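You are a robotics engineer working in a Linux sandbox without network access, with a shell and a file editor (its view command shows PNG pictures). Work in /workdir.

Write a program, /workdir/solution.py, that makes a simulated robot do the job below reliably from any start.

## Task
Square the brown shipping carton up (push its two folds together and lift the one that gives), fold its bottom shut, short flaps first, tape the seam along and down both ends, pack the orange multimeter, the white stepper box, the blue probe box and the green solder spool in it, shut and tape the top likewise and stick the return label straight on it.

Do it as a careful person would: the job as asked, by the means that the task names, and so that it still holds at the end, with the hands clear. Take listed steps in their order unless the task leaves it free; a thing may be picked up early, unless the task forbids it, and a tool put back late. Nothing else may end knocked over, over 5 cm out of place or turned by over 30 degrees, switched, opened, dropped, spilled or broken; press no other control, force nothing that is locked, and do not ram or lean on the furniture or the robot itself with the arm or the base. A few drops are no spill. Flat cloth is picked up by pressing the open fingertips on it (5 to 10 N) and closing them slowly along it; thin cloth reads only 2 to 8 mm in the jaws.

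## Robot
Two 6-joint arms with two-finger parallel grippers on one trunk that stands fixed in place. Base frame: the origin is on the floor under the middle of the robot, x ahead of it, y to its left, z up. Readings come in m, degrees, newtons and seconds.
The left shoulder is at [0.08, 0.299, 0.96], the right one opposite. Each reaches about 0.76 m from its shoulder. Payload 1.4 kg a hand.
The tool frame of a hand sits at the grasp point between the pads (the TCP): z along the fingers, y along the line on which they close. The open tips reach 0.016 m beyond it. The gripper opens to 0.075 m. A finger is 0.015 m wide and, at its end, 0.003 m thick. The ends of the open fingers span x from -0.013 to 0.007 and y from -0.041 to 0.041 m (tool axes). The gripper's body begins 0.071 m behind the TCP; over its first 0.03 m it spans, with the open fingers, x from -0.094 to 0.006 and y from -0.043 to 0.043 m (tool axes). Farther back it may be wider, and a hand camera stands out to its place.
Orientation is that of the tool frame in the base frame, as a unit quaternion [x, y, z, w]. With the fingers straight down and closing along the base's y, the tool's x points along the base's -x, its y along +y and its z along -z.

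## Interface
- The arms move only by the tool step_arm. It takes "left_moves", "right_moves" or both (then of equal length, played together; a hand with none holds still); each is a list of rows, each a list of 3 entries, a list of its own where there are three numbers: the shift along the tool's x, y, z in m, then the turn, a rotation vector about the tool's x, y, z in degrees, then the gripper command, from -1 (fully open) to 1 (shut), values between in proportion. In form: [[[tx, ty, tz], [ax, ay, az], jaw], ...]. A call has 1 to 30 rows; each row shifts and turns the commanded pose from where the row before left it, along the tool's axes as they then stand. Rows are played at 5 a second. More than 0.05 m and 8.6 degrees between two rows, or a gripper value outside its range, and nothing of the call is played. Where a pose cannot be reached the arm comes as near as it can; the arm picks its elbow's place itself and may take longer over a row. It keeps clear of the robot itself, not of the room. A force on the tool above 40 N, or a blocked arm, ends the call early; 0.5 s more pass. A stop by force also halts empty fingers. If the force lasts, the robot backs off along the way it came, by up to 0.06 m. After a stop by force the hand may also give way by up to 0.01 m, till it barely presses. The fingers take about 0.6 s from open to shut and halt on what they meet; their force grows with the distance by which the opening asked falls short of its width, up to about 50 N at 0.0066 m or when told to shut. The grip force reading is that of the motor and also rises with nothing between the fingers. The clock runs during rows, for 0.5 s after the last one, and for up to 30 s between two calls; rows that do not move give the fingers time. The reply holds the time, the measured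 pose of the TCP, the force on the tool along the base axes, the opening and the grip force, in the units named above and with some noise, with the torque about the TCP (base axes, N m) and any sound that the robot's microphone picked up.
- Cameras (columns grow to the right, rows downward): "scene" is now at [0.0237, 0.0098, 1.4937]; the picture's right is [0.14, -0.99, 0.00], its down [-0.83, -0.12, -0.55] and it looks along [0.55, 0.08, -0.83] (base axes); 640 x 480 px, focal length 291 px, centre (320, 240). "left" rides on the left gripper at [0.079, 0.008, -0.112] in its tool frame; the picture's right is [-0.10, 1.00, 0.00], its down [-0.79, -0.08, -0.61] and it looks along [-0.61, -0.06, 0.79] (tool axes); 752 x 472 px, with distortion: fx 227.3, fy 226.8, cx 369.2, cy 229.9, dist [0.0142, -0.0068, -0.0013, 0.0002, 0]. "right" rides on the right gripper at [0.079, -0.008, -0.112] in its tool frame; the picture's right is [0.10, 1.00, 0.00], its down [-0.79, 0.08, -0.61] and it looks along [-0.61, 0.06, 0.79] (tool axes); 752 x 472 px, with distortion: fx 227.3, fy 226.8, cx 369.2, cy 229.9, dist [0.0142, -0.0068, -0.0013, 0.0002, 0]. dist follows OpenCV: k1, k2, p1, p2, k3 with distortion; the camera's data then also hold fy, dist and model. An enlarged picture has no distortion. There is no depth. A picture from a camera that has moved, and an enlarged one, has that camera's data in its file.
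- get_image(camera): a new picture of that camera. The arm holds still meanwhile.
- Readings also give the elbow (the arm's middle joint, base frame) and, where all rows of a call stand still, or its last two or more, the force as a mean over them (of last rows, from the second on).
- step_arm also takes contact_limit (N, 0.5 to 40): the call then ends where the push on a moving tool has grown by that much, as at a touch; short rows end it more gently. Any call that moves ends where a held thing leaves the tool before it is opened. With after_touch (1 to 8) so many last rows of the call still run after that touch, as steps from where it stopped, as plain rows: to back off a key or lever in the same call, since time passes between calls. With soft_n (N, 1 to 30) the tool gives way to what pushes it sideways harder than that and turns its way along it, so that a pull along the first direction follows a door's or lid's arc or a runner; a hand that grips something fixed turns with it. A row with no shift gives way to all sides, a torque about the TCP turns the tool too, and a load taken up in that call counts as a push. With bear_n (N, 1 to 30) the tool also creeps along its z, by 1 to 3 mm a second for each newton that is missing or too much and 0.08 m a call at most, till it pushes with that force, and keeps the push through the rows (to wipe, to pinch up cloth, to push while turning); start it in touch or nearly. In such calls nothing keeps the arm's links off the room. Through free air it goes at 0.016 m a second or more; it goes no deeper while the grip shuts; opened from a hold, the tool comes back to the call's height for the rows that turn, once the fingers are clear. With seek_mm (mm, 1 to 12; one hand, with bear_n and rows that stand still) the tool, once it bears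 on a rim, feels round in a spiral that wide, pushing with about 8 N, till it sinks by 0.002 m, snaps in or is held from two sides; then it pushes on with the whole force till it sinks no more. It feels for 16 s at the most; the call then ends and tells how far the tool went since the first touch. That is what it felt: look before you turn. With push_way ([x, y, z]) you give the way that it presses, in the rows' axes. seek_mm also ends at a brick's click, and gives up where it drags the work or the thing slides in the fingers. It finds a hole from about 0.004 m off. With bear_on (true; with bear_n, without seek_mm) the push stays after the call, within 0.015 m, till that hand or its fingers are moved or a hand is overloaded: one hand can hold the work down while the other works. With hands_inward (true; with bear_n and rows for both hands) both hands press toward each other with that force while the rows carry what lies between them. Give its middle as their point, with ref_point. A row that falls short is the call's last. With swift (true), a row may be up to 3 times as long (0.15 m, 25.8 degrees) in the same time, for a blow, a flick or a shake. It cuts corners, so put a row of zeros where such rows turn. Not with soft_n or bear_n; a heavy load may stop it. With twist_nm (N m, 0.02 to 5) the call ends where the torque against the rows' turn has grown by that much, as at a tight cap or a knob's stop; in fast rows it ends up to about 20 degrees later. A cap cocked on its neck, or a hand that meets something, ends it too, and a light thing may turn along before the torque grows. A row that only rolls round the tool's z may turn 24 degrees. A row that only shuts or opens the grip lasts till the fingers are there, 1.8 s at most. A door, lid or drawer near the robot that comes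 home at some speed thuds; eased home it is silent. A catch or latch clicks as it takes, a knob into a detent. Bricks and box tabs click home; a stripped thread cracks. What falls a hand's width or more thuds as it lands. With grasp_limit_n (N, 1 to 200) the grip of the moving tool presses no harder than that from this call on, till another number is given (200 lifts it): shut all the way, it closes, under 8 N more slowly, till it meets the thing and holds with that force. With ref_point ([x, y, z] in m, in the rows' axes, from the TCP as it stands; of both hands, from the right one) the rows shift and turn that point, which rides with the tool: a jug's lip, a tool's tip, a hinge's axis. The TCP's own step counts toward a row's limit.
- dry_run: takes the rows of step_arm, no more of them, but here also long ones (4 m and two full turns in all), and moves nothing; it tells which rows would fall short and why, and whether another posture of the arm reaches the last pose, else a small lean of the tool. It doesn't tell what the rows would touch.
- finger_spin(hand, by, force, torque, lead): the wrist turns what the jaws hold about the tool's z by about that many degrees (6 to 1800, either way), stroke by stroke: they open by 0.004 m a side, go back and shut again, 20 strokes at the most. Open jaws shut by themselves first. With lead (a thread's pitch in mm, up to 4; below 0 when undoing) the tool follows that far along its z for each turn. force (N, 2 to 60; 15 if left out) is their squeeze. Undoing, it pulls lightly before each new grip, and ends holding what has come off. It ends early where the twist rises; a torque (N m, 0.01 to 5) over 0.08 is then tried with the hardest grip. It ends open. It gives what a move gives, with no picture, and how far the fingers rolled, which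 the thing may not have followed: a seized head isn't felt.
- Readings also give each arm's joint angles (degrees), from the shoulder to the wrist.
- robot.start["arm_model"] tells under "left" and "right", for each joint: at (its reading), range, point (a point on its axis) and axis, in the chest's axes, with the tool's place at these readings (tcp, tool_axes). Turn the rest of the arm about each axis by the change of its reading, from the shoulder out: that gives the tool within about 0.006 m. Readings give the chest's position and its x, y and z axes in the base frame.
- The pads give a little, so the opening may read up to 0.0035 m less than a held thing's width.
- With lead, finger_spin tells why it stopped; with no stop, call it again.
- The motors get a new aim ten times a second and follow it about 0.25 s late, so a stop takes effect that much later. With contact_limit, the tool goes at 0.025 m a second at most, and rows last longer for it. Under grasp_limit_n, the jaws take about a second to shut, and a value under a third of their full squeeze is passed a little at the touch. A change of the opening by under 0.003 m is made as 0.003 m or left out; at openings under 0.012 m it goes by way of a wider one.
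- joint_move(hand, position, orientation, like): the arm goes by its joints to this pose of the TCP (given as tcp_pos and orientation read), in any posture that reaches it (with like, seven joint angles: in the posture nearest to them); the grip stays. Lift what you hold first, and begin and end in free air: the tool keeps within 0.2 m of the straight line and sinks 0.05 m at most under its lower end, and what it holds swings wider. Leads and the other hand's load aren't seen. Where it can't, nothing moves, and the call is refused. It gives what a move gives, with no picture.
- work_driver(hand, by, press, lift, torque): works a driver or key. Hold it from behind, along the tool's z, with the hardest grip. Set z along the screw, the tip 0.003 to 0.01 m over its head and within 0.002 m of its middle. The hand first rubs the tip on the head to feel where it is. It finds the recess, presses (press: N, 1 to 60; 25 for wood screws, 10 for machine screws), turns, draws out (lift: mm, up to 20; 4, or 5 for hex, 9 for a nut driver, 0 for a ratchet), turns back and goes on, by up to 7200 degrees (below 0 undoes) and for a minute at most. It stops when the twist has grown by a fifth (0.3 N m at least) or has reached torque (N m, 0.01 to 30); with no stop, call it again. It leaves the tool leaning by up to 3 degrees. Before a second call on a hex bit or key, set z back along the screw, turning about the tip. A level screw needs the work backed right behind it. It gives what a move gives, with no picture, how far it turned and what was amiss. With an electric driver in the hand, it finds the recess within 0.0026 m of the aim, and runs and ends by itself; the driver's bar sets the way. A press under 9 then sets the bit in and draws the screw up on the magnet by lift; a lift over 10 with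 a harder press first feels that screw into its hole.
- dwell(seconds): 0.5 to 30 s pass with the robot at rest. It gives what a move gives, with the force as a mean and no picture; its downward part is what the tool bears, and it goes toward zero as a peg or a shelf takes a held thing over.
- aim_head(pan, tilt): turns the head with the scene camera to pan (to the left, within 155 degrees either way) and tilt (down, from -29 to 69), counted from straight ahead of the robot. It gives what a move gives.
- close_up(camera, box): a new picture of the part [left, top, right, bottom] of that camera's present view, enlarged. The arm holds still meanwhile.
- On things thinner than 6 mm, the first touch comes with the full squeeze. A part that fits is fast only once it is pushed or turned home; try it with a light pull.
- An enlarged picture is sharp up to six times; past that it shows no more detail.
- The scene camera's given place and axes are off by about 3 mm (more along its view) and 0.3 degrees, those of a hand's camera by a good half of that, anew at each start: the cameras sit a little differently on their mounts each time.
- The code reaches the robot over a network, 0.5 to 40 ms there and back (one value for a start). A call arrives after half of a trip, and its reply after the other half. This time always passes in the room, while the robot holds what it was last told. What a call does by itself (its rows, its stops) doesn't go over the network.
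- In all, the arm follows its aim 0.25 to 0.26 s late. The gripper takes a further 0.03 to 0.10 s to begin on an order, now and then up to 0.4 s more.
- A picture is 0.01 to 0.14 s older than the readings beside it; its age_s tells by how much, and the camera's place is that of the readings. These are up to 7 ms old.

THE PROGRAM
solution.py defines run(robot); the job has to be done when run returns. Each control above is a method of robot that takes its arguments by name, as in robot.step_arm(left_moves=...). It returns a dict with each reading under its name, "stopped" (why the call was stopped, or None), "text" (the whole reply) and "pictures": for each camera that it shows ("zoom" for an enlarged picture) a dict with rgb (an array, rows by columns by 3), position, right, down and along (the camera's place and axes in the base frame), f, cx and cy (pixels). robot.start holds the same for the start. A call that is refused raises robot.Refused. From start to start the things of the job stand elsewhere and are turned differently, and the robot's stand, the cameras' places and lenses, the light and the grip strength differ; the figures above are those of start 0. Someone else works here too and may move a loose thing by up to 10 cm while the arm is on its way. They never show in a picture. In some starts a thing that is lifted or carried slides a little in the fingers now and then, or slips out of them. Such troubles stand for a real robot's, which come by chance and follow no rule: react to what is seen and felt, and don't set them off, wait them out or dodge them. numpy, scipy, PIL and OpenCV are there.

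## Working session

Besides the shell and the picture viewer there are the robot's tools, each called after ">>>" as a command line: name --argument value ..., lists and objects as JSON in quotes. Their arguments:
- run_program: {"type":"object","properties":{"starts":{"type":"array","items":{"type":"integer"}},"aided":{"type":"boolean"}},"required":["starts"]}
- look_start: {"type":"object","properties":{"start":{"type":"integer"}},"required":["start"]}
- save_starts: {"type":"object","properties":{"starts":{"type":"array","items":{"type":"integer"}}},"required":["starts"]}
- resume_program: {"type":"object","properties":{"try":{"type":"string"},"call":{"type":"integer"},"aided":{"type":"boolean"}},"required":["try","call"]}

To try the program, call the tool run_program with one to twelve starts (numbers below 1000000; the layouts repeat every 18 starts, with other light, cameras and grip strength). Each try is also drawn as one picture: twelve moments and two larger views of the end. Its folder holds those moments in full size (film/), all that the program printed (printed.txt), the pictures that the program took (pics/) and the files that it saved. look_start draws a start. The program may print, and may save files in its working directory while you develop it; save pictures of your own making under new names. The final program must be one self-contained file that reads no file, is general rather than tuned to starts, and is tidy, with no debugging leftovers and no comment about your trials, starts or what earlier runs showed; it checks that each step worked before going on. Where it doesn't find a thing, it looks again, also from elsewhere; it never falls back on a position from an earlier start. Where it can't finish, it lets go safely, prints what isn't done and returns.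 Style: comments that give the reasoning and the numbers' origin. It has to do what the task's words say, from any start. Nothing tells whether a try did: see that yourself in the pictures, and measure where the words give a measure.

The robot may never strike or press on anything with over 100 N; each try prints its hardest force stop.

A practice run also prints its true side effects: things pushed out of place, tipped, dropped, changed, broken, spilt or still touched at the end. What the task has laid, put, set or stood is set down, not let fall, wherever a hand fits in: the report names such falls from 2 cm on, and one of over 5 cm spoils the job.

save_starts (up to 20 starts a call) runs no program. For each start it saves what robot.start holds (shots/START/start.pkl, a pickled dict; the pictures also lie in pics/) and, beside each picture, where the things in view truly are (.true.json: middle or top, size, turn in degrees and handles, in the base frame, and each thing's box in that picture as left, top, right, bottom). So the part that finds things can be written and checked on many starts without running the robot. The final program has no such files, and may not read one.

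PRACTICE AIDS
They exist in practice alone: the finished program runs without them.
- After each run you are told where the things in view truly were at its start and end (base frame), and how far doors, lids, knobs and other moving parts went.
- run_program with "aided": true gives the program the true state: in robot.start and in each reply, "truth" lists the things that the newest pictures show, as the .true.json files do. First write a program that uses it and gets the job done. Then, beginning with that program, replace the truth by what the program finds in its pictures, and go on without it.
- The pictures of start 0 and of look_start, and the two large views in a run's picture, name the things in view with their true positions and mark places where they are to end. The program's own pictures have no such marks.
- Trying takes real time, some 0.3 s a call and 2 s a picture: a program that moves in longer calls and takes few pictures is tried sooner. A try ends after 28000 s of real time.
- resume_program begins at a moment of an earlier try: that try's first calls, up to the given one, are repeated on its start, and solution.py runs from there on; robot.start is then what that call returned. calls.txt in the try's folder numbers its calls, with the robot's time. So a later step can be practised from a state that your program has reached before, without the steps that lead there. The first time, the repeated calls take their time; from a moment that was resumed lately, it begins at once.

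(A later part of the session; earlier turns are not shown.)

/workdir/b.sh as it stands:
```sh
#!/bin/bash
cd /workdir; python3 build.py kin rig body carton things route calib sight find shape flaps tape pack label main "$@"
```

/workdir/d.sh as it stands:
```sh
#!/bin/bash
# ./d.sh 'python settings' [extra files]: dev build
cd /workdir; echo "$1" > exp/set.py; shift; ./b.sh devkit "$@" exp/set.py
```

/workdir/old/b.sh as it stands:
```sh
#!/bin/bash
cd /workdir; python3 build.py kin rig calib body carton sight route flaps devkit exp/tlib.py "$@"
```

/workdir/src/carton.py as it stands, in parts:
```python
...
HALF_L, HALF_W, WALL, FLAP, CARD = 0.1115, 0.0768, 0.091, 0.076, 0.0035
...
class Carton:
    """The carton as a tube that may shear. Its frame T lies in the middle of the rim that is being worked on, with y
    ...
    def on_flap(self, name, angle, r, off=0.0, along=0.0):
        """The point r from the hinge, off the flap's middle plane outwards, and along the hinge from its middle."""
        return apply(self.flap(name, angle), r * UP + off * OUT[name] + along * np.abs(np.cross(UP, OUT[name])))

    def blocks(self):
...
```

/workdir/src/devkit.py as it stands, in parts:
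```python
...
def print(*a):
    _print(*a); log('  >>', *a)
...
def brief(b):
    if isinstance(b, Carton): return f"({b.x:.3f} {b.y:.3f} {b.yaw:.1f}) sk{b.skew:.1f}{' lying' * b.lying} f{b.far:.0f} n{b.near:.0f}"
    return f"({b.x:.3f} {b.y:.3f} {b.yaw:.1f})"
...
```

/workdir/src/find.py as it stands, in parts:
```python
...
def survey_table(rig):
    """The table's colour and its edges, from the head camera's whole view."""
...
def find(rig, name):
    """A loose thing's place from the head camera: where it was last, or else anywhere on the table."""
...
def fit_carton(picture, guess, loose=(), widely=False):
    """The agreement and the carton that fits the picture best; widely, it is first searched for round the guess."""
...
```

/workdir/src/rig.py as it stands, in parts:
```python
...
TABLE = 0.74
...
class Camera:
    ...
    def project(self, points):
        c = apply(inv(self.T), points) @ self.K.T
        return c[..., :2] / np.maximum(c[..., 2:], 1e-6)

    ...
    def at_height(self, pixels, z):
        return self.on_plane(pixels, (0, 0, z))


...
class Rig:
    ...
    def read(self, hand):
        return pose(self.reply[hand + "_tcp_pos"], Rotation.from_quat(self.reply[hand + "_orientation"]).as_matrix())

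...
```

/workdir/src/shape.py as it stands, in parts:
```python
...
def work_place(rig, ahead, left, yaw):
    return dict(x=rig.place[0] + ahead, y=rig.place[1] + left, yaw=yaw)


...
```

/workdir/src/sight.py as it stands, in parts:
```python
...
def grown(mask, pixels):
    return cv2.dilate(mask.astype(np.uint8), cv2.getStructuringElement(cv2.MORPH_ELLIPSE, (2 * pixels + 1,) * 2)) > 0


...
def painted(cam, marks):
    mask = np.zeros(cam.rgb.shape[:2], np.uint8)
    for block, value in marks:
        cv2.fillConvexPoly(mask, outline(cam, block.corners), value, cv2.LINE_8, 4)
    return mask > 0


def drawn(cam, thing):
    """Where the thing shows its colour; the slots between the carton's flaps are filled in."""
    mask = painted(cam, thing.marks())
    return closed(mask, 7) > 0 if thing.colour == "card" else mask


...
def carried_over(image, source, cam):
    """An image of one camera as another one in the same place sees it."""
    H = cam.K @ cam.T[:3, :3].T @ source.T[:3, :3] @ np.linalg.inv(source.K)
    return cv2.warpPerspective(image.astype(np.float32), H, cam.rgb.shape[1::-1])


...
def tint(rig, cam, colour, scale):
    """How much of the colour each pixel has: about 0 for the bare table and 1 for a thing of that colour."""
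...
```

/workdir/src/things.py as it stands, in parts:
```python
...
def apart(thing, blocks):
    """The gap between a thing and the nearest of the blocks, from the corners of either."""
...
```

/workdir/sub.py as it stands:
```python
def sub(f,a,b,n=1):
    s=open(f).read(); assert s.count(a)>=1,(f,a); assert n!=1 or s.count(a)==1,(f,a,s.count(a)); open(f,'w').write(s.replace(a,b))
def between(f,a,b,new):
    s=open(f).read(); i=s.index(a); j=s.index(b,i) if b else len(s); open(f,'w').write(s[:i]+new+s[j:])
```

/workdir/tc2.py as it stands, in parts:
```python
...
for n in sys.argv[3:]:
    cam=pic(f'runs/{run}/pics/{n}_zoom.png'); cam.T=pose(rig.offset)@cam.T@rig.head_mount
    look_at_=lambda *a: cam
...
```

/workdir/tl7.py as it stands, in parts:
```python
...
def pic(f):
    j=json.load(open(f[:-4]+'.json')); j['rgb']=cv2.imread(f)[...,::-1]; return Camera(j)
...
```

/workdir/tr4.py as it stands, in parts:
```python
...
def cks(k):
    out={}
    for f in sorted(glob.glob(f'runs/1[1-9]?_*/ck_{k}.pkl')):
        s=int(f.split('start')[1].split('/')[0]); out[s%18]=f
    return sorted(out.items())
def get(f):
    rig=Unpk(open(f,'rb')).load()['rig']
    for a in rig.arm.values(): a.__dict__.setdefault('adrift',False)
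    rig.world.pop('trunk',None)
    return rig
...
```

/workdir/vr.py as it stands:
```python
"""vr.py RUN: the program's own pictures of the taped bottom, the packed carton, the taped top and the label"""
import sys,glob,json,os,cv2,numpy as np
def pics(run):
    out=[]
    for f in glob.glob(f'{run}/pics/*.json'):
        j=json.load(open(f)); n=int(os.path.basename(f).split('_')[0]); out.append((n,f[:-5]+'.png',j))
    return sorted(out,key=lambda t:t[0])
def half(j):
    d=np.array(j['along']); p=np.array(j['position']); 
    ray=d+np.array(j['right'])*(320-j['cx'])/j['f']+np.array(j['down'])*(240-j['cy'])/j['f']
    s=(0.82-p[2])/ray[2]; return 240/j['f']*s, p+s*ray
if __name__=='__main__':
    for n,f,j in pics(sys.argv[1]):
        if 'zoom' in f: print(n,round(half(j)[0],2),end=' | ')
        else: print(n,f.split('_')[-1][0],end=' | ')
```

View /workdir/pics/m.png

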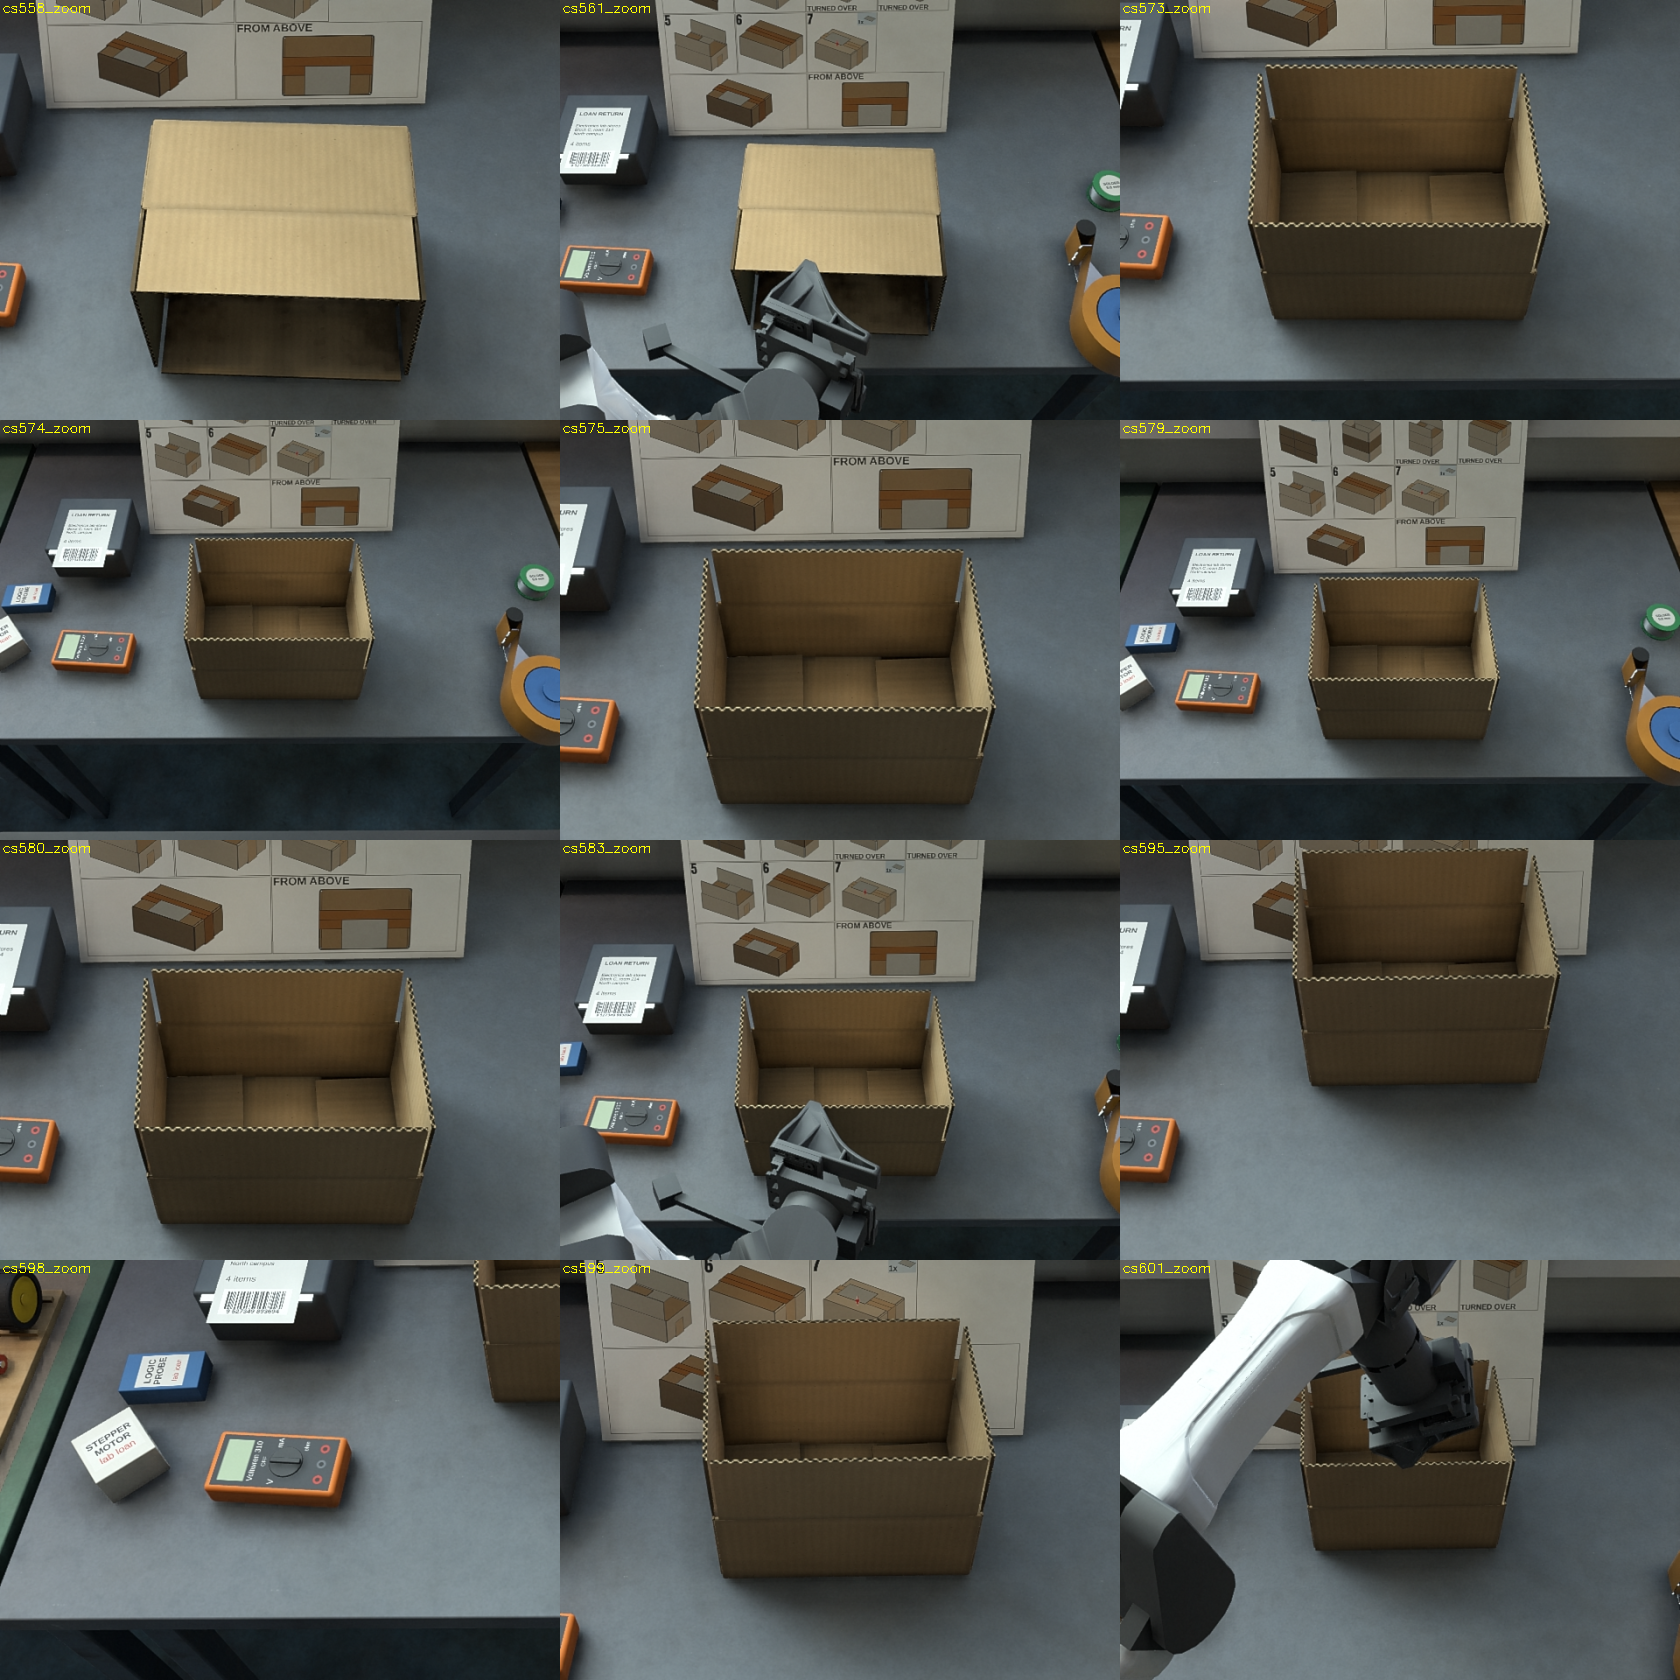

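```bash
cd /workdir && cat src/sight.py; grep -n "def see_carton" -B2 -A62 src/find.py; cat tr4.py
```

```text
from calib import *

# ---- Fitting outlines to pictures ------------------------------------------------------------------------------------


def grown(mask, pixels):
    return cv2.dilate(mask.astype(np.uint8), cv2.getStructuringElement(cv2.MORPH_ELLIPSE, (2 * pixels + 1,) * 2)) > 0


def closed(image, pixels):
    return cv2.morphologyEx(image.astype(np.float32), cv2.MORPH_CLOSE, np.ones((2 * pixels + 1,) * 2, np.uint8))


def outline(cam, points):
    return cv2.convexHull(np.round(16 * np.clip(cam.project(points), -5000, 5000)).astype(np.int32))


def painted(cam, marks):
    mask = np.zeros(cam.rgb.shape[:2], np.uint8)
    for block, value in marks:
        cv2.fillConvexPoly(mask, outline(cam, block.corners), value, cv2.LINE_8, 4)
    return mask > 0


def drawn(cam, thing):
    """Where the thing shows its colour; the slots between the carton's flaps are filled in."""
    mask = painted(cam, thing.marks())
    return closed(mask, 7) > 0 if thing.colour == "card" else mask


def in_view(rig, cam, loads=True):
    """The pixels that no arm, and nothing in a hand, hides."""
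    mask = np.ones(cam.rgb.shape[:2], np.uint8)
    for hand in HANDS:
        T, width, load = rig.at(hand), rig.width(hand), rig.arm[hand].load
        balls = arm_balls(hand, T, hand_balls(hand, width))
        depth = apply(inv(cam.T), balls[:, :3])[:, 2]
        shown = (depth > 0.1) & (np.linalg.norm(cam.T[:3, 3] - T[:3, 3]) > 0.15)
        for centre, radius in zip(cam.project(balls[shown, :3]), (cam.K[0, 0] * (balls[:, 3] + 0.012) / depth)[shown]):
            cv2.circle(mask, tuple(np.round(centre).astype(int).tolist()), int(radius), 0, -1)
        fingers = [[(x + grow, side * (width / 2 + out), z + abs(grow))
                    for x, z, thick in FINGER for out in (-0.002, thick + 0.003) for grow in (-0.002, 0.002)] for side in (1, -1)]
        plate = list(product((-0.096, 0.008), (-0.046, 0.046), (-0.066, -0.09)))
        for part in fingers + [plate] + [load[:, :3]] * bool(loads and len(load)):
            if apply(inv(cam.T) @ T, part)[:, 2].min() > 0.01:
                cv2.fillConvexPoly(mask, outline(cam, apply(T, part)), 0, cv2.LINE_8, 4)
    return mask > 0


def look_at(rig, point, half):
    """An enlarged head-camera picture that reaches about half metres above and below the point."""
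    cam = rig.overview
    height, width = cam.rgb.shape[:2]
    reach = min(height / 2, cam.K[0, 0] * half / apply(inv(cam.T), point)[2]) * vec(width / height, 1)
    centre = np.clip(cam.project(point), reach, vec(width, height) - reach)
    return rig.look("scene", np.r_[centre - reach, centre + reach])


def carried_over(image, source, cam):
    """An image of one camera as another one in the same place sees it."""
    H = cam.K @ cam.T[:3, :3].T @ source.T[:3, :3] @ np.linalg.inv(source.K)
    return cv2.warpPerspective(image.astype(np.float32), H, cam.rgb.shape[1::-1])


def top_view(cam, centre, half, scale):
    """The picture as if the camera looked straight down, scale metres to a pixel at centre: a thing then keeps its
    size and shape wherever it lies. half is the reach along x and y."""
    view = copy(cam)
    view.level = centre[2]
    view.T = pose(cam.T[:3, 3], np.column_stack([-LEFT, -AHEAD, -UP]))
    view.K = np.diag([(cam.T[2, 3] - centre[2]) / scale] * 2 + [1.0])
    size = np.round(2 * np.broadcast_to(half, 2)[::-1] / scale).astype(int)
    view.K[:2, 2] = size / 2 - view.project(centre)
    view.rgb = np.empty((size[1], size[0], 3))
    view.rgb = carried_over(cam.rgb, cam, view)
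    return view


def tint(rig, cam, colour, scale):
    """How much of the colour each pixel has: about 0 for the bare table and 1 for a thing of that colour."""
    def light(values):
        # The cameras squeeze their highlights, which pales the colours of things that lie in bright light.
        return values if colour in ("card", "foot") else -np.log(1 - values / 262)

    smooth = cv2.GaussianBlur(cam.rgb.astype(np.float32), (0, 0), 1.0)
    red, green, blue = np.moveaxis(light(smooth) / light(rig.grey.astype(np.float32)), -1, 0)
    total = red + green + blue + 0.15
    if colour == "white":
        return np.log2(np.maximum(0.5, closed(np.minimum(np.minimum(red, green), blue), max(2, round(0.003 / scale)))))
    if colour == "foot":
        # The leaflet may stand in shade, but it always is about half again as light as the table just before it.
        rows = round(0.006 / scale)
        return np.clip(2.5 * np.log(np.roll(blue + 0.05, rows, 0) / np.roll(blue + 0.05, -rows, 0)), 0, 1)
    if colour == "card":
        # The card's dark cut edges have no colour of their own.
        card = red - blue > 0.125 * total
        return closed(card | (grown(card, 10) & (total < 0.72 * closed(total, 5))), 7)
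    # Capped so that a thing's lit top counts little more than its shaded sides.
    excess = {"orange": (red - blue) / 0.38, "blue": (blue - red) / 0.18, "green": (green - np.maximum(red, blue)) / 0.15}
    return np.clip(excess[colour] / total, 0, 1)


def search(view, tinted, known, guess, yaws, allowed):
    """The place and turn at which the thing's picture correlates best with the known pixels of a top view.
    allowed(x, y) tells where its frame may be."""
    anchor = np.round(view.project((guess.x, guess.y, view.level))).astype(int)
    pixels = np.dstack(np.meshgrid(*map(np.arange, tinted.shape[::-1])))
    shifts = view.at_height(pixels, view.level) - view.at_height(anchor, view.level)
    possible = allowed(guess.x + shifts[..., 0], guess.y + shifts[..., 1])
    weight = known.astype(np.float32)
    best = (-np.inf, guess)
    for yaw in yaws:
        shape = drawn(view, replace(guess, yaw=yaw))
        # The thing itself and a rim round it, a fifth as wide as it is.
        around = grown(closed(shape, 25) > 0, int(np.clip(0.2 * np.sqrt(shape.sum()), 5, 12)))
        around[anchor[1], anchor[0]] = True
        left, top, width, height = cv2.boundingRect(around.astype(np.uint8))

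        def summed(image, kernel):
            kernel = kernel[top:top + height, left:left + width].astype(np.float32)
            return cv2.filter2D(image, -1, kernel, anchor=(int(anchor[0] - left), int(anchor[1] - top)), borderType=cv2.BORDER_CONSTANT)

        count = summed(weight, around) + 1
        share, mean = summed(weight, shape) / count, summed(weight * tinted, around) / count
        # The small constants keep a faint pattern, or a few pixels of one, from scoring well.
        spread = np.maximum(summed(weight * tinted ** 2, around) / count - mean ** 2, 0) + 0.02
        score = (summed(weight * tinted, shape) / count - share * mean) / np.sqrt(spread * (np.abs(share * (1 - share)) + 0.01))
        score = np.where(possible, score * np.abs(count / around.sum()) ** 0.3, -1)
        at = np.unravel_index(score.argmax(), score.shape)
        if score[at] > best[0]:
            best = (score[at], replace(guess, x=guess.x + shifts[at][0], y=guess.y + shifts[at][1], yaw=float(yaw)))
    return best[1]


def fit(cam, seen, known, guess, steps, blurs):
    """Change the guess's fields (by about their steps at a time) until its picture covers the seen pixels."""
    size = (seen.shape[1] // 2, seen.shape[0] // 2)

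    def soft(mask, blur):
        return cv2.GaussianBlur(cv2.resize((mask * known).astype(np.float32), size, interpolation=cv2.INTER_AREA), (0, 0), blur / 2).ravel()

    def model(x):
        return replace(guess, **{name: getattr(guess, name) + step * value for (name, step), value in zip(steps.items(), x)})

    x = np.zeros(len(steps))
    for blur in blurs:
        target = soft(seen, blur)
        for _ in range(6):
            present = soft(drawn(cam, model(x)), blur)
            slope = np.array([soft(drawn(cam, model(x + e)), blur) - present for e in np.eye(len(x))])
            normal = slope @ slope.T
            change = np.linalg.solve(normal + (0.002 * normal.max() + 1e-6) * np.eye(len(x)), slope @ (target - present))
            x += np.clip(change, -blur, blur)
            if np.abs(change).max() < 0.03 * blur:
                break
    return model(x)


def rims(shape, band):
    """The pixels about band inside an outline, and those as far outside."""
    depth = cv2.distanceTransform(np.uint8(shape), cv2.DIST_L2, 3) - cv2.distanceTransform(np.uint8(~shape), cv2.DIST_L2, 3)
    return [np.abs(depth - side * band) < band / 2 for side in (1, -1)]


def agreement(shape, seen, known, band):
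    """The share of the inner rim that is seen, less that of the outer rim; 0 if most of the outline is hidden."""
    inside, outside = rims(shape, band)
    if min((inside & known).sum() / (inside.sum() + 1), (outside & known).sum() / (outside.sum() + 1)) < 0.25:
        return 0.0
    return float(seen[inside & known].mean() - seen[outside & known].mean())


def refine(cam, tinted, known, guess, steps, reach, band=3):
    """Fit a thing that lies within reach pixels of the guess. Gives it with the agreement of its outline."""
    shape = drawn(cam, guess)
    known = known & grown(shape, reach)
    inside, outside = [tinted[part & known] for part in (shape, ~shape)]
    if min(len(inside), len(outside)) < 100 or np.median(inside) - np.median(outside) < 0.2:
        return guess, 0.0
    fits = []
    # Sides in deep shade may show only a third of the colour.
    for share in (0.5, 0.3):
        seen = tinted > share * np.median(inside) + (1 - share) * np.median(outside)
        thing = fit(cam, seen, known, guess, steps, (0.6 * reach, 0.3 * reach, 2))
        fits.append((thing, agreement(drawn(cam, thing), seen, known, band)))
        if fits[-1][1] > 0.8:
            break
    return max(fits, key=lambda pair: pair[1])
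187-
188-
189:def see_carton(rig, *loose, otherwise=None):
190-    """Measure the carton's place and the named other fields; it may be lying as otherwise says instead."""
191-    guesses = [rig.world["carton"]] + [otherwise] * bool(otherwise)
192-    for widely, enough in ((False, 0.8), (True, 0.7), (True, 0.55)):
193-        picture = carton_picture(rig, guesses[0], 0.3 if widely else 0.19)
194-        fits = [fit_carton(picture, guess, loose, wide) for guess in guesses for wide in {False, widely}]
195-        agrees, box = max(fits, key=lambda pair: pair[0])
196-        if agrees > enough:
197-            rig.world["carton"] = fit_carton(carton_picture(rig, box, 0.19), box, loose)[1] if widely else box
198-            return rig.world["carton"]
199-        if widely:
200-            park(rig, *[hand for hand in HANDS if rig.is_free(hand)])
201-    raise Failed("the carton is not to be seen as it should be")
202-
203-
204-def carton_moved(rig):
205-    """With hands hovering over it, only a clearly better fit elsewhere counts."""
206-    box = rig.world["carton"]
207-    picture = cam, seen, known = carton_picture(rig, box, 0.26)
208-    agrees = agreement(drawn(cam, box), seen, known, 5)
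209-    if agrees > 0.65:
210-        return False
211-    better, moved = fit_carton(picture, box, widely=True)
212-    if better < max(0.65, agrees + 0.2) or same_place(box, moved, 0.008):
213-        return False
214-    rig.world["carton"] = moved
215-    return True
from tl7 import *
from builtins import print
def cks(k):
    out={}
    for f in sorted(glob.glob(f'runs/1[1-9]?_*/ck_{k}.pkl')):
        s=int(f.split('start')[1].split('/')[0]); out[s%18]=f
    return sorted(out.items())
def get(f):
    rig=Unpk(open(f,'rb')).load()['rig']
    for a in rig.arm.values(): a.__dict__.setdefault('adrift',False)
    rig.world.pop('trunk',None)
    return rig
if __name__=='__main__':
  for lay,f in cks(1):
    rig=get(f); note(rig,skew=FLAT); p=flat_place(rig); box=note(rig,**p)
    try:
        st=fold_styles(rig,box); g=[]
        for h in HANDS:
            w=[w for w in fold_ways(box,h) if w[3]==st[h]][0]; room=Room(rig,h,PRY_OPENING,("carton","table")); g.append(round(1000*min(room.gap(T) for T in w[2])))
        print(lay,brief(box)[:22],st['left'],st['right'],g,end=' | ')
    except Failed as e: print(lay,e)
Rig.admits=lambda *a: True
```

```bash
cd /workdir && sed -n 150,188p src/find.py; grep -n "class Carton" -A95 src/carton.py; cat tl7.py | head -30; ls runs/150_start52 runs/169_start70 | head -20; ls runs/1*_start70 runs/1*_start52 runs/1*_start34 | grep -c ck_
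```

```text
    chosen = []
    for _ in range(3):
        thing = come_over(rig, hand, name, above, width)
        T = grasp(thing, chosen[-1])
        # The thing may be moved even now, and the fingers may then land on it.
        rig.move({hand: [backed(T, 0.03)] + [backed(T, 0.004)] * 3}, speed=0.012)
        if rig.miss(hand)[2] < 0.008:
            rig.reach({hand: T})
            # From so near, the gun shows only its handle, which tells little about a shift along it.
            if not see_again(rig, name, rig.look(hand)) or same_place(thing, rig.world[name], 0.025 if name == "gun" else 0.012):
                return thing, chosen[-1]
        rig.move({hand: backed(T, 0.06)})
    raise Failed("the %s does not stay in its place" % name)


def carton_picture(rig, box, half):
    """A picture round the carton, its card pixels, and those pixels that can tell anything about it."""
    cam = look_at(rig, box.T[:3, 3] - box.way(z=WALL / 2), half)
    alike = [(block, 1) for name in ("gun", "multimeter") if name in rig.world for block in rig.world[name].blocks()]
    known = in_view(rig, cam) & ~grown(painted(cam, alike), 6) & (carried_over(rig.drawings, rig.overview, cam) < 0.3)
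    return cam, tint(rig, cam, "card", None) > 0, known


def fit_carton(picture, guess, loose=(), widely=False):
    """The agreement and the carton that fits the picture best; widely, it is first searched for round the guess."""
    cam, seen, known = picture
    if widely:
        view = top_view(cam, guess.T[:3, 3], 0.36, 0.0025)
        yaws = guess.yaw + np.arange(-30, 31, 10)
        guess = search(view, carried_over(seen, cam, view), carried_over(known, cam, view) > 0.99, guess, yaws, near(guess))
    box = fit(cam, seen, known, guess, dict(x=0.002, y=0.002, yaw=1.0) | dict.fromkeys(loose, 2.0), (16, 8, 4, 2))
    agrees = agreement(drawn(cam, box), seen, known, 5)
    # A wall that has risen by a little looks like a flat one with a shadow beside it.
    if "skew" in loose and box.skew < FLAT + 14:
        box = fit_carton(picture, replace(box, skew=FLAT))[1]
    return agrees, box


16:class Carton:
17-    """The carton as a tube that may shear. Its frame T lies in the middle of the rim that is being worked on, with y
18-    along the seam and z out of that end: upwards, or towards the robot while it lies on its near wall."""
19-    x: float
20-    y: float
21-    yaw: float
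22-    skew: float = 0.0  # degrees from square; below 0 the far wall stands to the right of the near one
23-    lying: bool = False
24-    under: float = 0.0  # the flaps of the other end; a flap is at 0 in line with its wall and at 90 when shut
25-    far: float = 0.0
26-    near: float = 0.0
27-    left: float = 0.0
28-    right: float = 0.0
29-    colour, turns = "card", 180
30-
31-    @property
32-    def T(self):
33-        if self.lying:
34-            height = CARD / 2 + HALF_W * np.cos(np.radians(self.skew))
35-            return pose((self.x, self.y, TABLE + height), rot(UP, self.yaw) @ rot(LEFT, -90)) @ pose(WALL / 2 * UP)
36-        return pose((self.x, self.y, TABLE + WALL + (CARD / 2 if self.under else FLAP)), rot(UP, self.yaw))
37-
38-    def way(self, x=0.0, y=0.0, z=0.0):
39-        return self.T[:3, :3] @ vec(x, y, z)
40-
41-    def flap(self, name, angle=0.0):
42-        """A frame in the middle of the hinge with z along the flap, in the carton's own axes where the flap is upright."""
43-        shear, out = rot(UP, self.skew), OUT[name]
44-        hinge = pose(HALF_W * shear @ out) if out[0] else pose(HALF_L * out - SHORT_DROP * UP, shear)
45-        return self.T @ hinge @ pose(R=rot(np.cross(out, UP), angle))
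46-
47-    def on_flap(self, name, angle, r, off=0.0, along=0.0):
48-        """The point r from the hinge, off the flap's middle plane outwards, and along the hinge from its middle."""
49-        return apply(self.flap(name, angle), r * UP + off * OUT[name] + along * np.abs(np.cross(UP, OUT[name])))
50-
51-    def blocks(self):
52-        blocks = []
53-        for name, out in OUT.items():
54-            flat = vec(CARD, 2 * HALF_L, 0) if out[0] else vec(2 * HALF_W, CARD, 0)
55-            drop, slots = (0.0, -0.009 * LEFT) if out[0] else (SHORT_DROP, -0.009 * AHEAD)
56-            lower_hinge = self.flap(name) @ pose((2 * drop - WALL) * UP, rot(np.cross(out, UP), 180 - self.under))
57-            blocks += [Block(name + " wall", self.flap(name) @ pose((drop - WALL / 2) * UP), flat + (WALL - 2 * drop) * UP),
58-                       Block(name + " flap", self.flap(name, getattr(self, name)) @ pose(FLAP / 2 * UP), flat + slots + FLAP * UP),
59-                       Block(name + " lower flap", lower_hinge @ pose(FLAP / 2 * UP), flat + slots + FLAP * UP)]
60-        return blocks
61-
62-    def marks(self):
63-        return [(block, 1) for block in self.blocks()]
64-
65-
66-def leaning(frame, tip, toward_y, toward_x=0.0, roll=0.0, own=TIP):
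67-    """A hand over tip (a base-frame point) with its jaws along the frame's x and its camera towards y, then rolled and leant."""
68-    R = frame[:3, :3] @ rot(LEFT, toward_x) @ rot(AHEAD, -toward_y) @ axes(-UP, LEFT) @ rot(UP, roll)
69-    return pose(np.asarray(tip, float) - R @ own, R)
from tl4 import *
def pic(f):
    j=json.load(open(f[:-4]+'.json')); j['rgb']=cv2.imread(f)[...,::-1]; return Camera(j)
def still(run):
    rig=Unpk(open('runs/121_start31/ck_0.pkl','rb')).load()['rig']; rig.world={}
    rig.overview=pic(sorted(glob.glob(run+'/pics/*scene.png'))[-1]); survey_table(rig); return rig
if __name__=='__main__':
    rig=still('runs/121_start32'); print(rig.grey,rig.table_edge,rig.table_sides)
    for f,y in (('106',0.36),('108',0.02)):
      cam=pic(f'runs/121_start32/pics/{f}_zoom.png')
      for name in ITEMS:
        t,a=spot(rig,cam,name,Item(0.5,y,0,name,ITEMS[name]),0.27,lambda x,y:on_table(rig,x,y,-0.02)); print(name,brief(t),round(a,2))
    t=Item(0.422,0.196,48,'stepper box',ITEMS['stepper box'])
    view=top_view(cam,(t.x,t.y,TABLE+0.038),0.07,0.0008); ti=tint(rig,view,'white',0.0008)
    print(np.median(ti[drawn(view,t)]),np.median(ti[~drawn(view,t)]))
    cv2.imwrite('pics/m.png',cv2.resize(np.hstack([np.uint8(view.rgb[...,::-1]),cv2.cvtColor(np.uint8(np.clip(128+200*ti,0,255)),8)]),None,fx=1.5,fy=1.5))
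runs/150_start52:
calls.txt
film
film.png
pics
printed.txt
solution.py

runs/169_start70:
calls.txt
film
film.png
pics
printed.txt
solution.py
28
```

```bash
cd /workdir && ./d.sh 'FROM, UNTIL, TRIES, VERBOSE = None, 1, 2, True' && ls runs/*_start52/ck_8.pkl runs/*_start34/ck_8.pkl runs/*_start16/ck_8.pkl 2>/dev/null; cat > tv1.py <<'E'
from tr4 import *
def prep(run, lay):
    f=dict(cks(8))[lay]; rig=get(f)
    rig.overview=pic(sorted(glob.glob(run+'/pics/*scene.png'))[-1]); survey_table(rig)
    leaflet=rig.world['leaflet']
    rig.drawings = grown((tint(rig, rig.overview, "card", None) > 0) & painted(rig.overview, [(leaflet.blocks()[0], 1)]), 1)
    return rig
def picture(rig,f):
    cam=pic(f)
    alike = [(block, 1) for name in ("gun", "multimeter") if name in rig.world for block in rig.world[name].blocks()]
    known = ~grown(painted(cam, alike), 6) & (carried_over(rig.drawings, rig.overview, cam) < 0.3)
    return cam, tint(rig, cam, "card", None) > 0, known
def show(p,box,text):
    cam,seen,known=p; im=cam.rgb[...,::-1].copy(); im[~seen]=im[~seen]//2; im[~known,0]=255
    cv2.drawContours(im,cv2.findContours(np.uint8(drawn(cam,box)),cv2.RETR_LIST,cv2.CHAIN_APPROX_NONE)[0],-1,(0,255,0),1)
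    cv2.putText(im,text,(5,15),0,0.5,(0,255,255)); return im
if __name__=='__main__':
    run='runs/169_start70'; rig=prep(run,70%18); print(brief(rig.world['carton']))
    ims=[]
    for n in (573,575):
        p=picture(rig,f'{run}/pics/{n}_zoom.png'); place=work_place(rig,-0.015,0.03,0.0)
        for lying in (False,True):
            a,b=fit_carton(p,Carton(**place,lying=lying,under=90),('skew',)); print(n,round(a,2),brief(b)); ims.append(show(p,b,f'{a:.2f} '+brief(b)))
    cv2.imwrite('pics/m.png',np.vstack([np.hstack(ims[:2]),np.hstack(ims[2:])]))
E
python3 tv1.py
```

```text
runs/121_start34/ck_8.pkl
(0.460 -0.025 0.1) sk2.8 lying f0 n0
573 0.77 (0.433 0.003 -0.2) sk3.0 f0 n0
573 0.74 (0.476 0.003 2.2) sk1.6 lying f0 n0
575 0.77 (0.433 0.003 0.5) sk2.5 f0 n0
575 0.75 (0.476 0.003 2.3) sk1.6 lying f0 n0
```

View /workdir/pics/m.png

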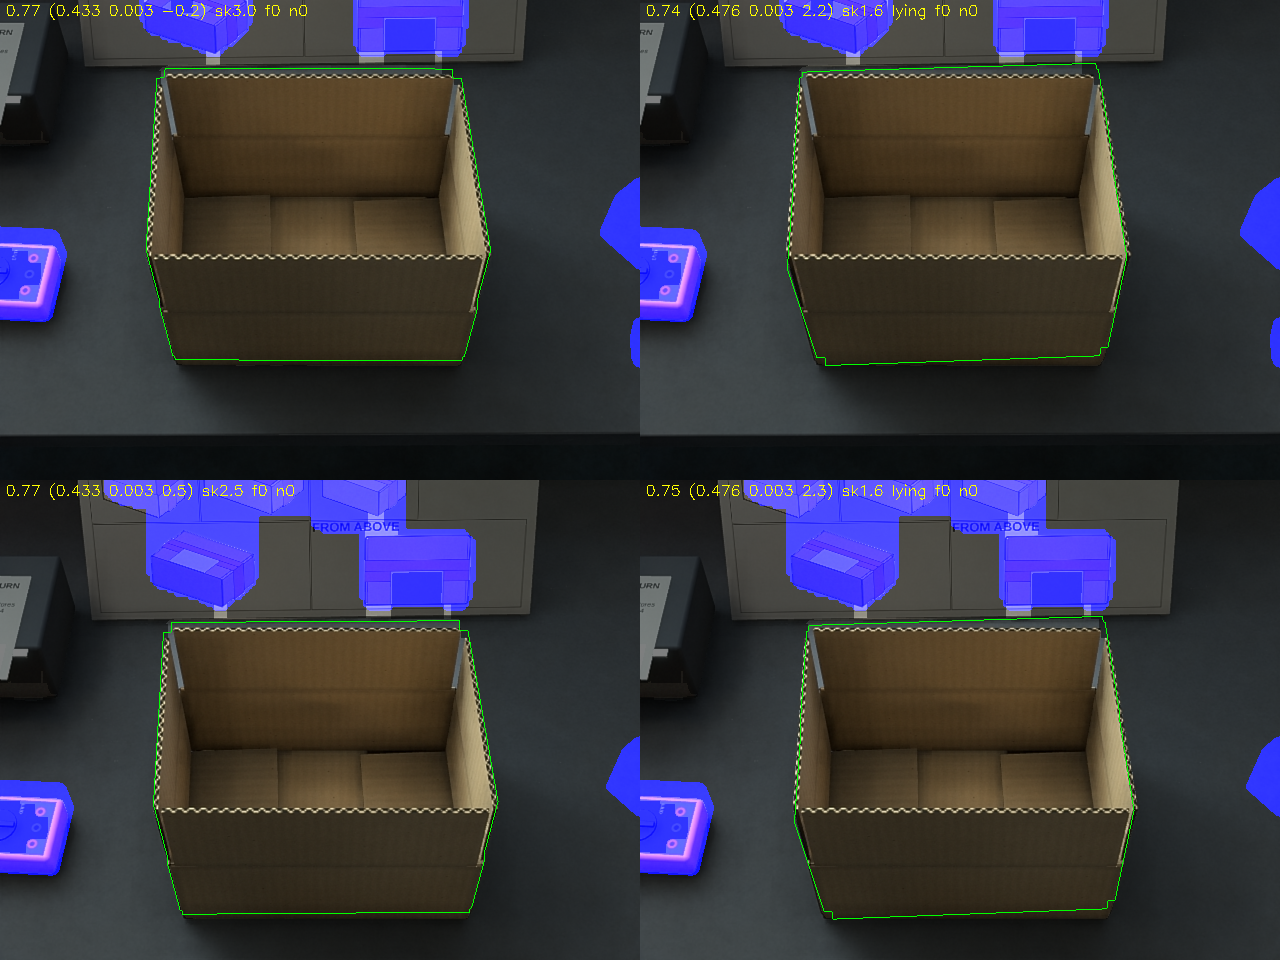

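```bash
cd /workdir && grep -n "class Leaflet" -A22 src/things.py; grep -n "drawings" src/*.py; python3 - <<'E'
from sub import *
f='src/find.py'
sub(f,'''def see_carton(rig, *loose, otherwise=None):''','''def front_edge(cam, box):
    """The contrast (0 to 1) where the carton's top should meet the side that faces the robot. Standing and lying, it
    has nearly the same outline; this edge tells the two apart."""
    name = "far" if box.lying else "near"
    line = cam.project([box.on_flap(name, 0, FLAP * (getattr(box, name) < 45), along=along) for along in np.linspace(-0.08, 0.08, 17)])
    grey = cv2.GaussianBlur(cam.rgb.mean(2), (0, 0), 1.0)
    patches = np.array([cv2.getRectSubPix(np.float32(grey), (11, 11), point.tolist()).ravel() for point in line])
    return np.median(np.ptp(patches, axis=1) / (patches.max(1) + 10))


def see_carton(rig, *loose, otherwise=None):''')
sub(f,'''        fits = [fit_carton(picture, guess, loose, wide) for guess in guesses for wide in {False, widely}]
        agrees, box = max(fits, key=lambda pair: pair[0])
''','''        fits = [max((fit_carton(picture, guess, loose, wide) for wide in {False, widely}), key=lambda pair: pair[0]) for guess in guesses]
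        agrees, box = max(fits, key=lambda pair: pair[0] + 0.5 * front_edge(picture[0], pair[1]))
''')
E
./d.sh 'FROM, UNTIL, TRIES, VERBOSE = None, 1, 2, True'; cat > tv2.py <<'E'
from tv1 import *
import sys
for run in sys.argv[1:]:
    s=int(run.split('start')[1]); rig=prep(run,s%18); out=[]
    L=os.popen(f'python3 vr.py {run}').read().split('|'); L=[l.split() for l in L if len(l.split())==2]
    L=[(int(a),float(b)) for a,b in L if b[0]=='0']
    # pictures that follow a look-round pair
    sel=[L[i][0] for i in range(2,len(L)) if L[i-1][1]==0.25 and L[i-2][1]==0.25 and 0.185<L[i][1]<0.21]
    sel2=[L[i][0] for i in range(len(L)-3) if L[i+1][1]==0.25 and L[i+2][1]==0.25 and 0.175<L[i][1]<0.21 and 180<L[i][0]<620]
    for n in sel2:
        p=picture(rig,f'{run}/pics/{n}_zoom.png'); c=p[0].at_height((320,240),TABLE+0.08); res=[]
        for kw in (dict(lying=True),dict(),dict(lying=True,under=90),dict(under=90),dict(far=90,near=90,left=90,right=90)):
            a,b=fit_carton(p,Carton(c[0],c[1],0,**kw),('skew',)); res.append((a,front_edge(p[0],b),b))
        if max(r[0] for r in res)>0.72 and abs(max(res,key=lambda r:r[0])[2].yaw)<20: print(s,n,*[f'{k} {a:.2f}/{e:.2f}' for k,(a,e,b) in zip(('Lo','So','Lc','Sc','St'),res)],flush=True)
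E
(python3 tv2.py runs/169_start70 runs/169_start65 runs/169_start66 runs/156_start61 > /tmp/a.txt & python3 tv2.py runs/169_start67 runs/169_start69 runs/156_start62 runs/156_start63 > /tmp/b.txt; wait); cat /tmp/a.txt /tmp/b.txt
```

```text
104:class Leaflet(Loose):
105-    """A board that leans back by 28 degrees; its frame is in the middle of its foot."""
106-    colour, turns = "foot", 360
107-
108-    def blocks(self):
109-        return [Block("leaflet", self.T @ pose(R=rot(LEFT, 28)) @ pose((0.002, 0, 0.15)), (0.004, 0.42, 0.3)),
110-                Block("prop", self.T @ pose((0.1, 0, 0.01)), (0.19, 0.42, 0.02))]
111-
112-    def marks(self):
113-        return [(patch(self.T, 0, 0.012, 0.42), 1)]
114-
115-
116-def apart(thing, blocks):
117-    """The gap between a thing and the nearest of the blocks, from the corners of either."""
118-    def corners(blocks):
119-        return np.pad(np.vstack([block.corners for block in blocks]), ((0, 0), (0, 1)))
120-
121-    own = thing.blocks()
122-    return min(clearance(corners(own), blocks), clearance(corners(blocks), own))
123-
124-
125-def on_top(world, *skip):
126-    """The blocks of all that stands on the table."""
src/find.py:170:    known = in_view(rig, cam) & ~grown(painted(cam, alike), 6) & (carried_over(rig.drawings, rig.overview, cam) < 0.3)
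src/main.py:45:    # Its drawings have the carton's colour.
src/main.py:46:    rig.drawings = grown((tint(rig, rig.overview, "card", None) > 0) & painted(rig.overview, [(leaflet.blocks()[0], 1)]), 1)
src/rig.py:129:        # What the survey finds: the head camera's whole view, the table's colour and edges, the leaflet's drawings.
src/rig.py:130:        self.overview = self.grey = self.table_edge = self.table_sides = self.drawings = None
70 263 Lo 0.98/0.75 So 0.50/0.04 Lc 0.69/0.58 Sc 0.54/0.04 St 0.64/0.04
70 286 Lo 0.53/0.08 So 0.94/0.72 Lc 0.31/0.11 Sc 0.26/0.05 St 0.26/0.05
70 555 Lo 0.56/0.81 So 0.30/0.03 Lc 0.96/0.87 Sc 0.73/0.04 St 0.75/0.04
70 575 Lo 0.75/0.05 So 0.30/0.26 Lc 0.75/0.48 Sc 0.77/0.56 St 0.71/0.54
70 595 Lo 0.91/0.06 So 0.43/0.10 Lc 0.89/0.06 Sc 0.98/0.58 St 0.97/0.58
65 202 Lo 0.99/0.83 So 0.27/0.04 Lc 0.65/0.30 Sc 0.35/0.04 St 0.41/0.04
65 223 Lo 0.62/0.14 So 0.95/0.70 Lc 0.43/0.13 Sc 0.55/0.08 St 0.56/0.09
65 321 Lo 0.71/0.07 So 0.25/0.16 Lc 0.75/0.12 Sc 0.72/0.11 St 0.75/0.11
65 493 Lo 0.66/0.89 So 0.42/0.04 Lc 0.99/0.89 Sc 0.74/0.04 St 0.78/0.04
65 516 Lo 0.80/0.15 So 0.37/0.26 Lc 0.86/0.08 Sc 0.96/0.69 St 0.98/0.69
66 208 Lo 0.98/0.81 So 0.44/0.04 Lc 0.75/0.69 Sc 0.54/0.04 St 0.65/0.04
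66 230 Lo 0.56/0.15 So 0.84/0.73 Lc 0.45/0.15 Sc 0.49/0.08 St 0.52/0.08
66 332 Lo 0.62/0.11 So 0.40/0.71 Lc 0.74/0.13 Sc 0.72/0.08 St 0.73/0.09
66 512 Lo 0.61/0.84 So 0.29/0.05 Lc 0.81/0.86 Sc 0.56/0.04 St 0.53/0.04
66 534 Lo 0.91/0.10 So 0.42/0.43 Lc 0.86/0.11 Sc 0.86/0.66 St 0.88/0.66
61 202 Lo 0.91/0.79 So 0.36/0.05 Lc 0.57/0.09 Sc 0.45/0.06 St 0.51/0.05
61 223 Lo 0.58/0.13 So 0.91/0.78 Lc 0.43/0.13 Sc 0.52/0.10 St 0.52/0.11
61 316 Lo 0.74/0.13 So 0.41/0.70 Lc 0.79/0.14 Sc 0.75/0.09 St 0.79/0.10
61 486 Lo 0.80/0.86 So 0.25/0.06 Lc 0.94/0.86 Sc 0.69/0.05 St 0.70/0.05
61 509 Lo 0.84/0.10 So 0.39/0.37 Lc 0.86/0.10 Sc 0.96/0.64 St 0.96/0.65
67 208 Lo 0.99/0.80 So 0.42/0.04 Lc 0.55/0.05 Sc 0.33/0.04 St 0.37/0.04
67 231 Lo 0.50/0.08 So 0.82/0.71 Lc 0.25/0.10 Sc 0.21/0.06 St 0.19/0.06
67 504 Lo 0.68/0.87 So 0.18/0.04 Lc 0.98/0.87 Sc 0.77/0.04 St 0.78/0.04
67 522 Lo 0.42/0.07 So 0.43/0.16 Lc 0.88/0.06 Sc 0.98/0.63 St 0.97/0.63
69 208 Lo 0.98/0.80 So 0.44/0.04 Lc 0.38/0.05 Sc 0.34/0.04 St 0.35/0.04
69 236 Lo 0.57/0.09 So 1.00/0.65 Lc 0.22/0.11 Sc 0.18/0.08 St 0.17/0.08
69 522 Lo 0.33/0.22 So 0.38/0.04 Lc 1.00/0.88 Sc 0.83/0.04 St 0.86/0.05
62 208 Lo 0.94/0.78 So 0.27/0.04 Lc 0.65/0.41 Sc 0.36/0.04 St 0.40/0.04
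62 232 Lo 0.37/0.10 So 0.93/0.65 Lc 0.55/0.14 Sc 0.39/0.06 St 0.51/0.06
62 333 Lo 0.61/0.11 So 0.25/0.26 Lc 0.75/0.15 Sc 0.70/0.07 St 0.72/0.08
62 504 Lo 0.47/0.77 So 0.24/0.04 Lc 0.92/0.83 Sc 0.70/0.04 St 0.70/0.04
62 522 Lo 0.57/0.08 So 0.48/0.29 Lc 0.84/0.06 Sc 0.98/0.57 St 0.96/0.57
63 207 Lo 0.99/0.78 So 0.41/0.04 Lc 0.43/0.05 Sc 0.31/0.05 St 0.33/0.05
63 226 Lo 0.54/0.13 So 0.99/0.77 Lc 0.11/0.07 Sc 0.09/0.08 St 0.08/0.08
63 503 Lo 0.70/0.87 So 0.26/0.04 Lc 1.00/0.87 Sc 0.81/0.05 St 0.85/0.05
63 523 Lo 0.58/0.09 So 0.53/0.45 Lc 0.84/0.08 Sc 1.00/0.64 St 0.98/0.63
```

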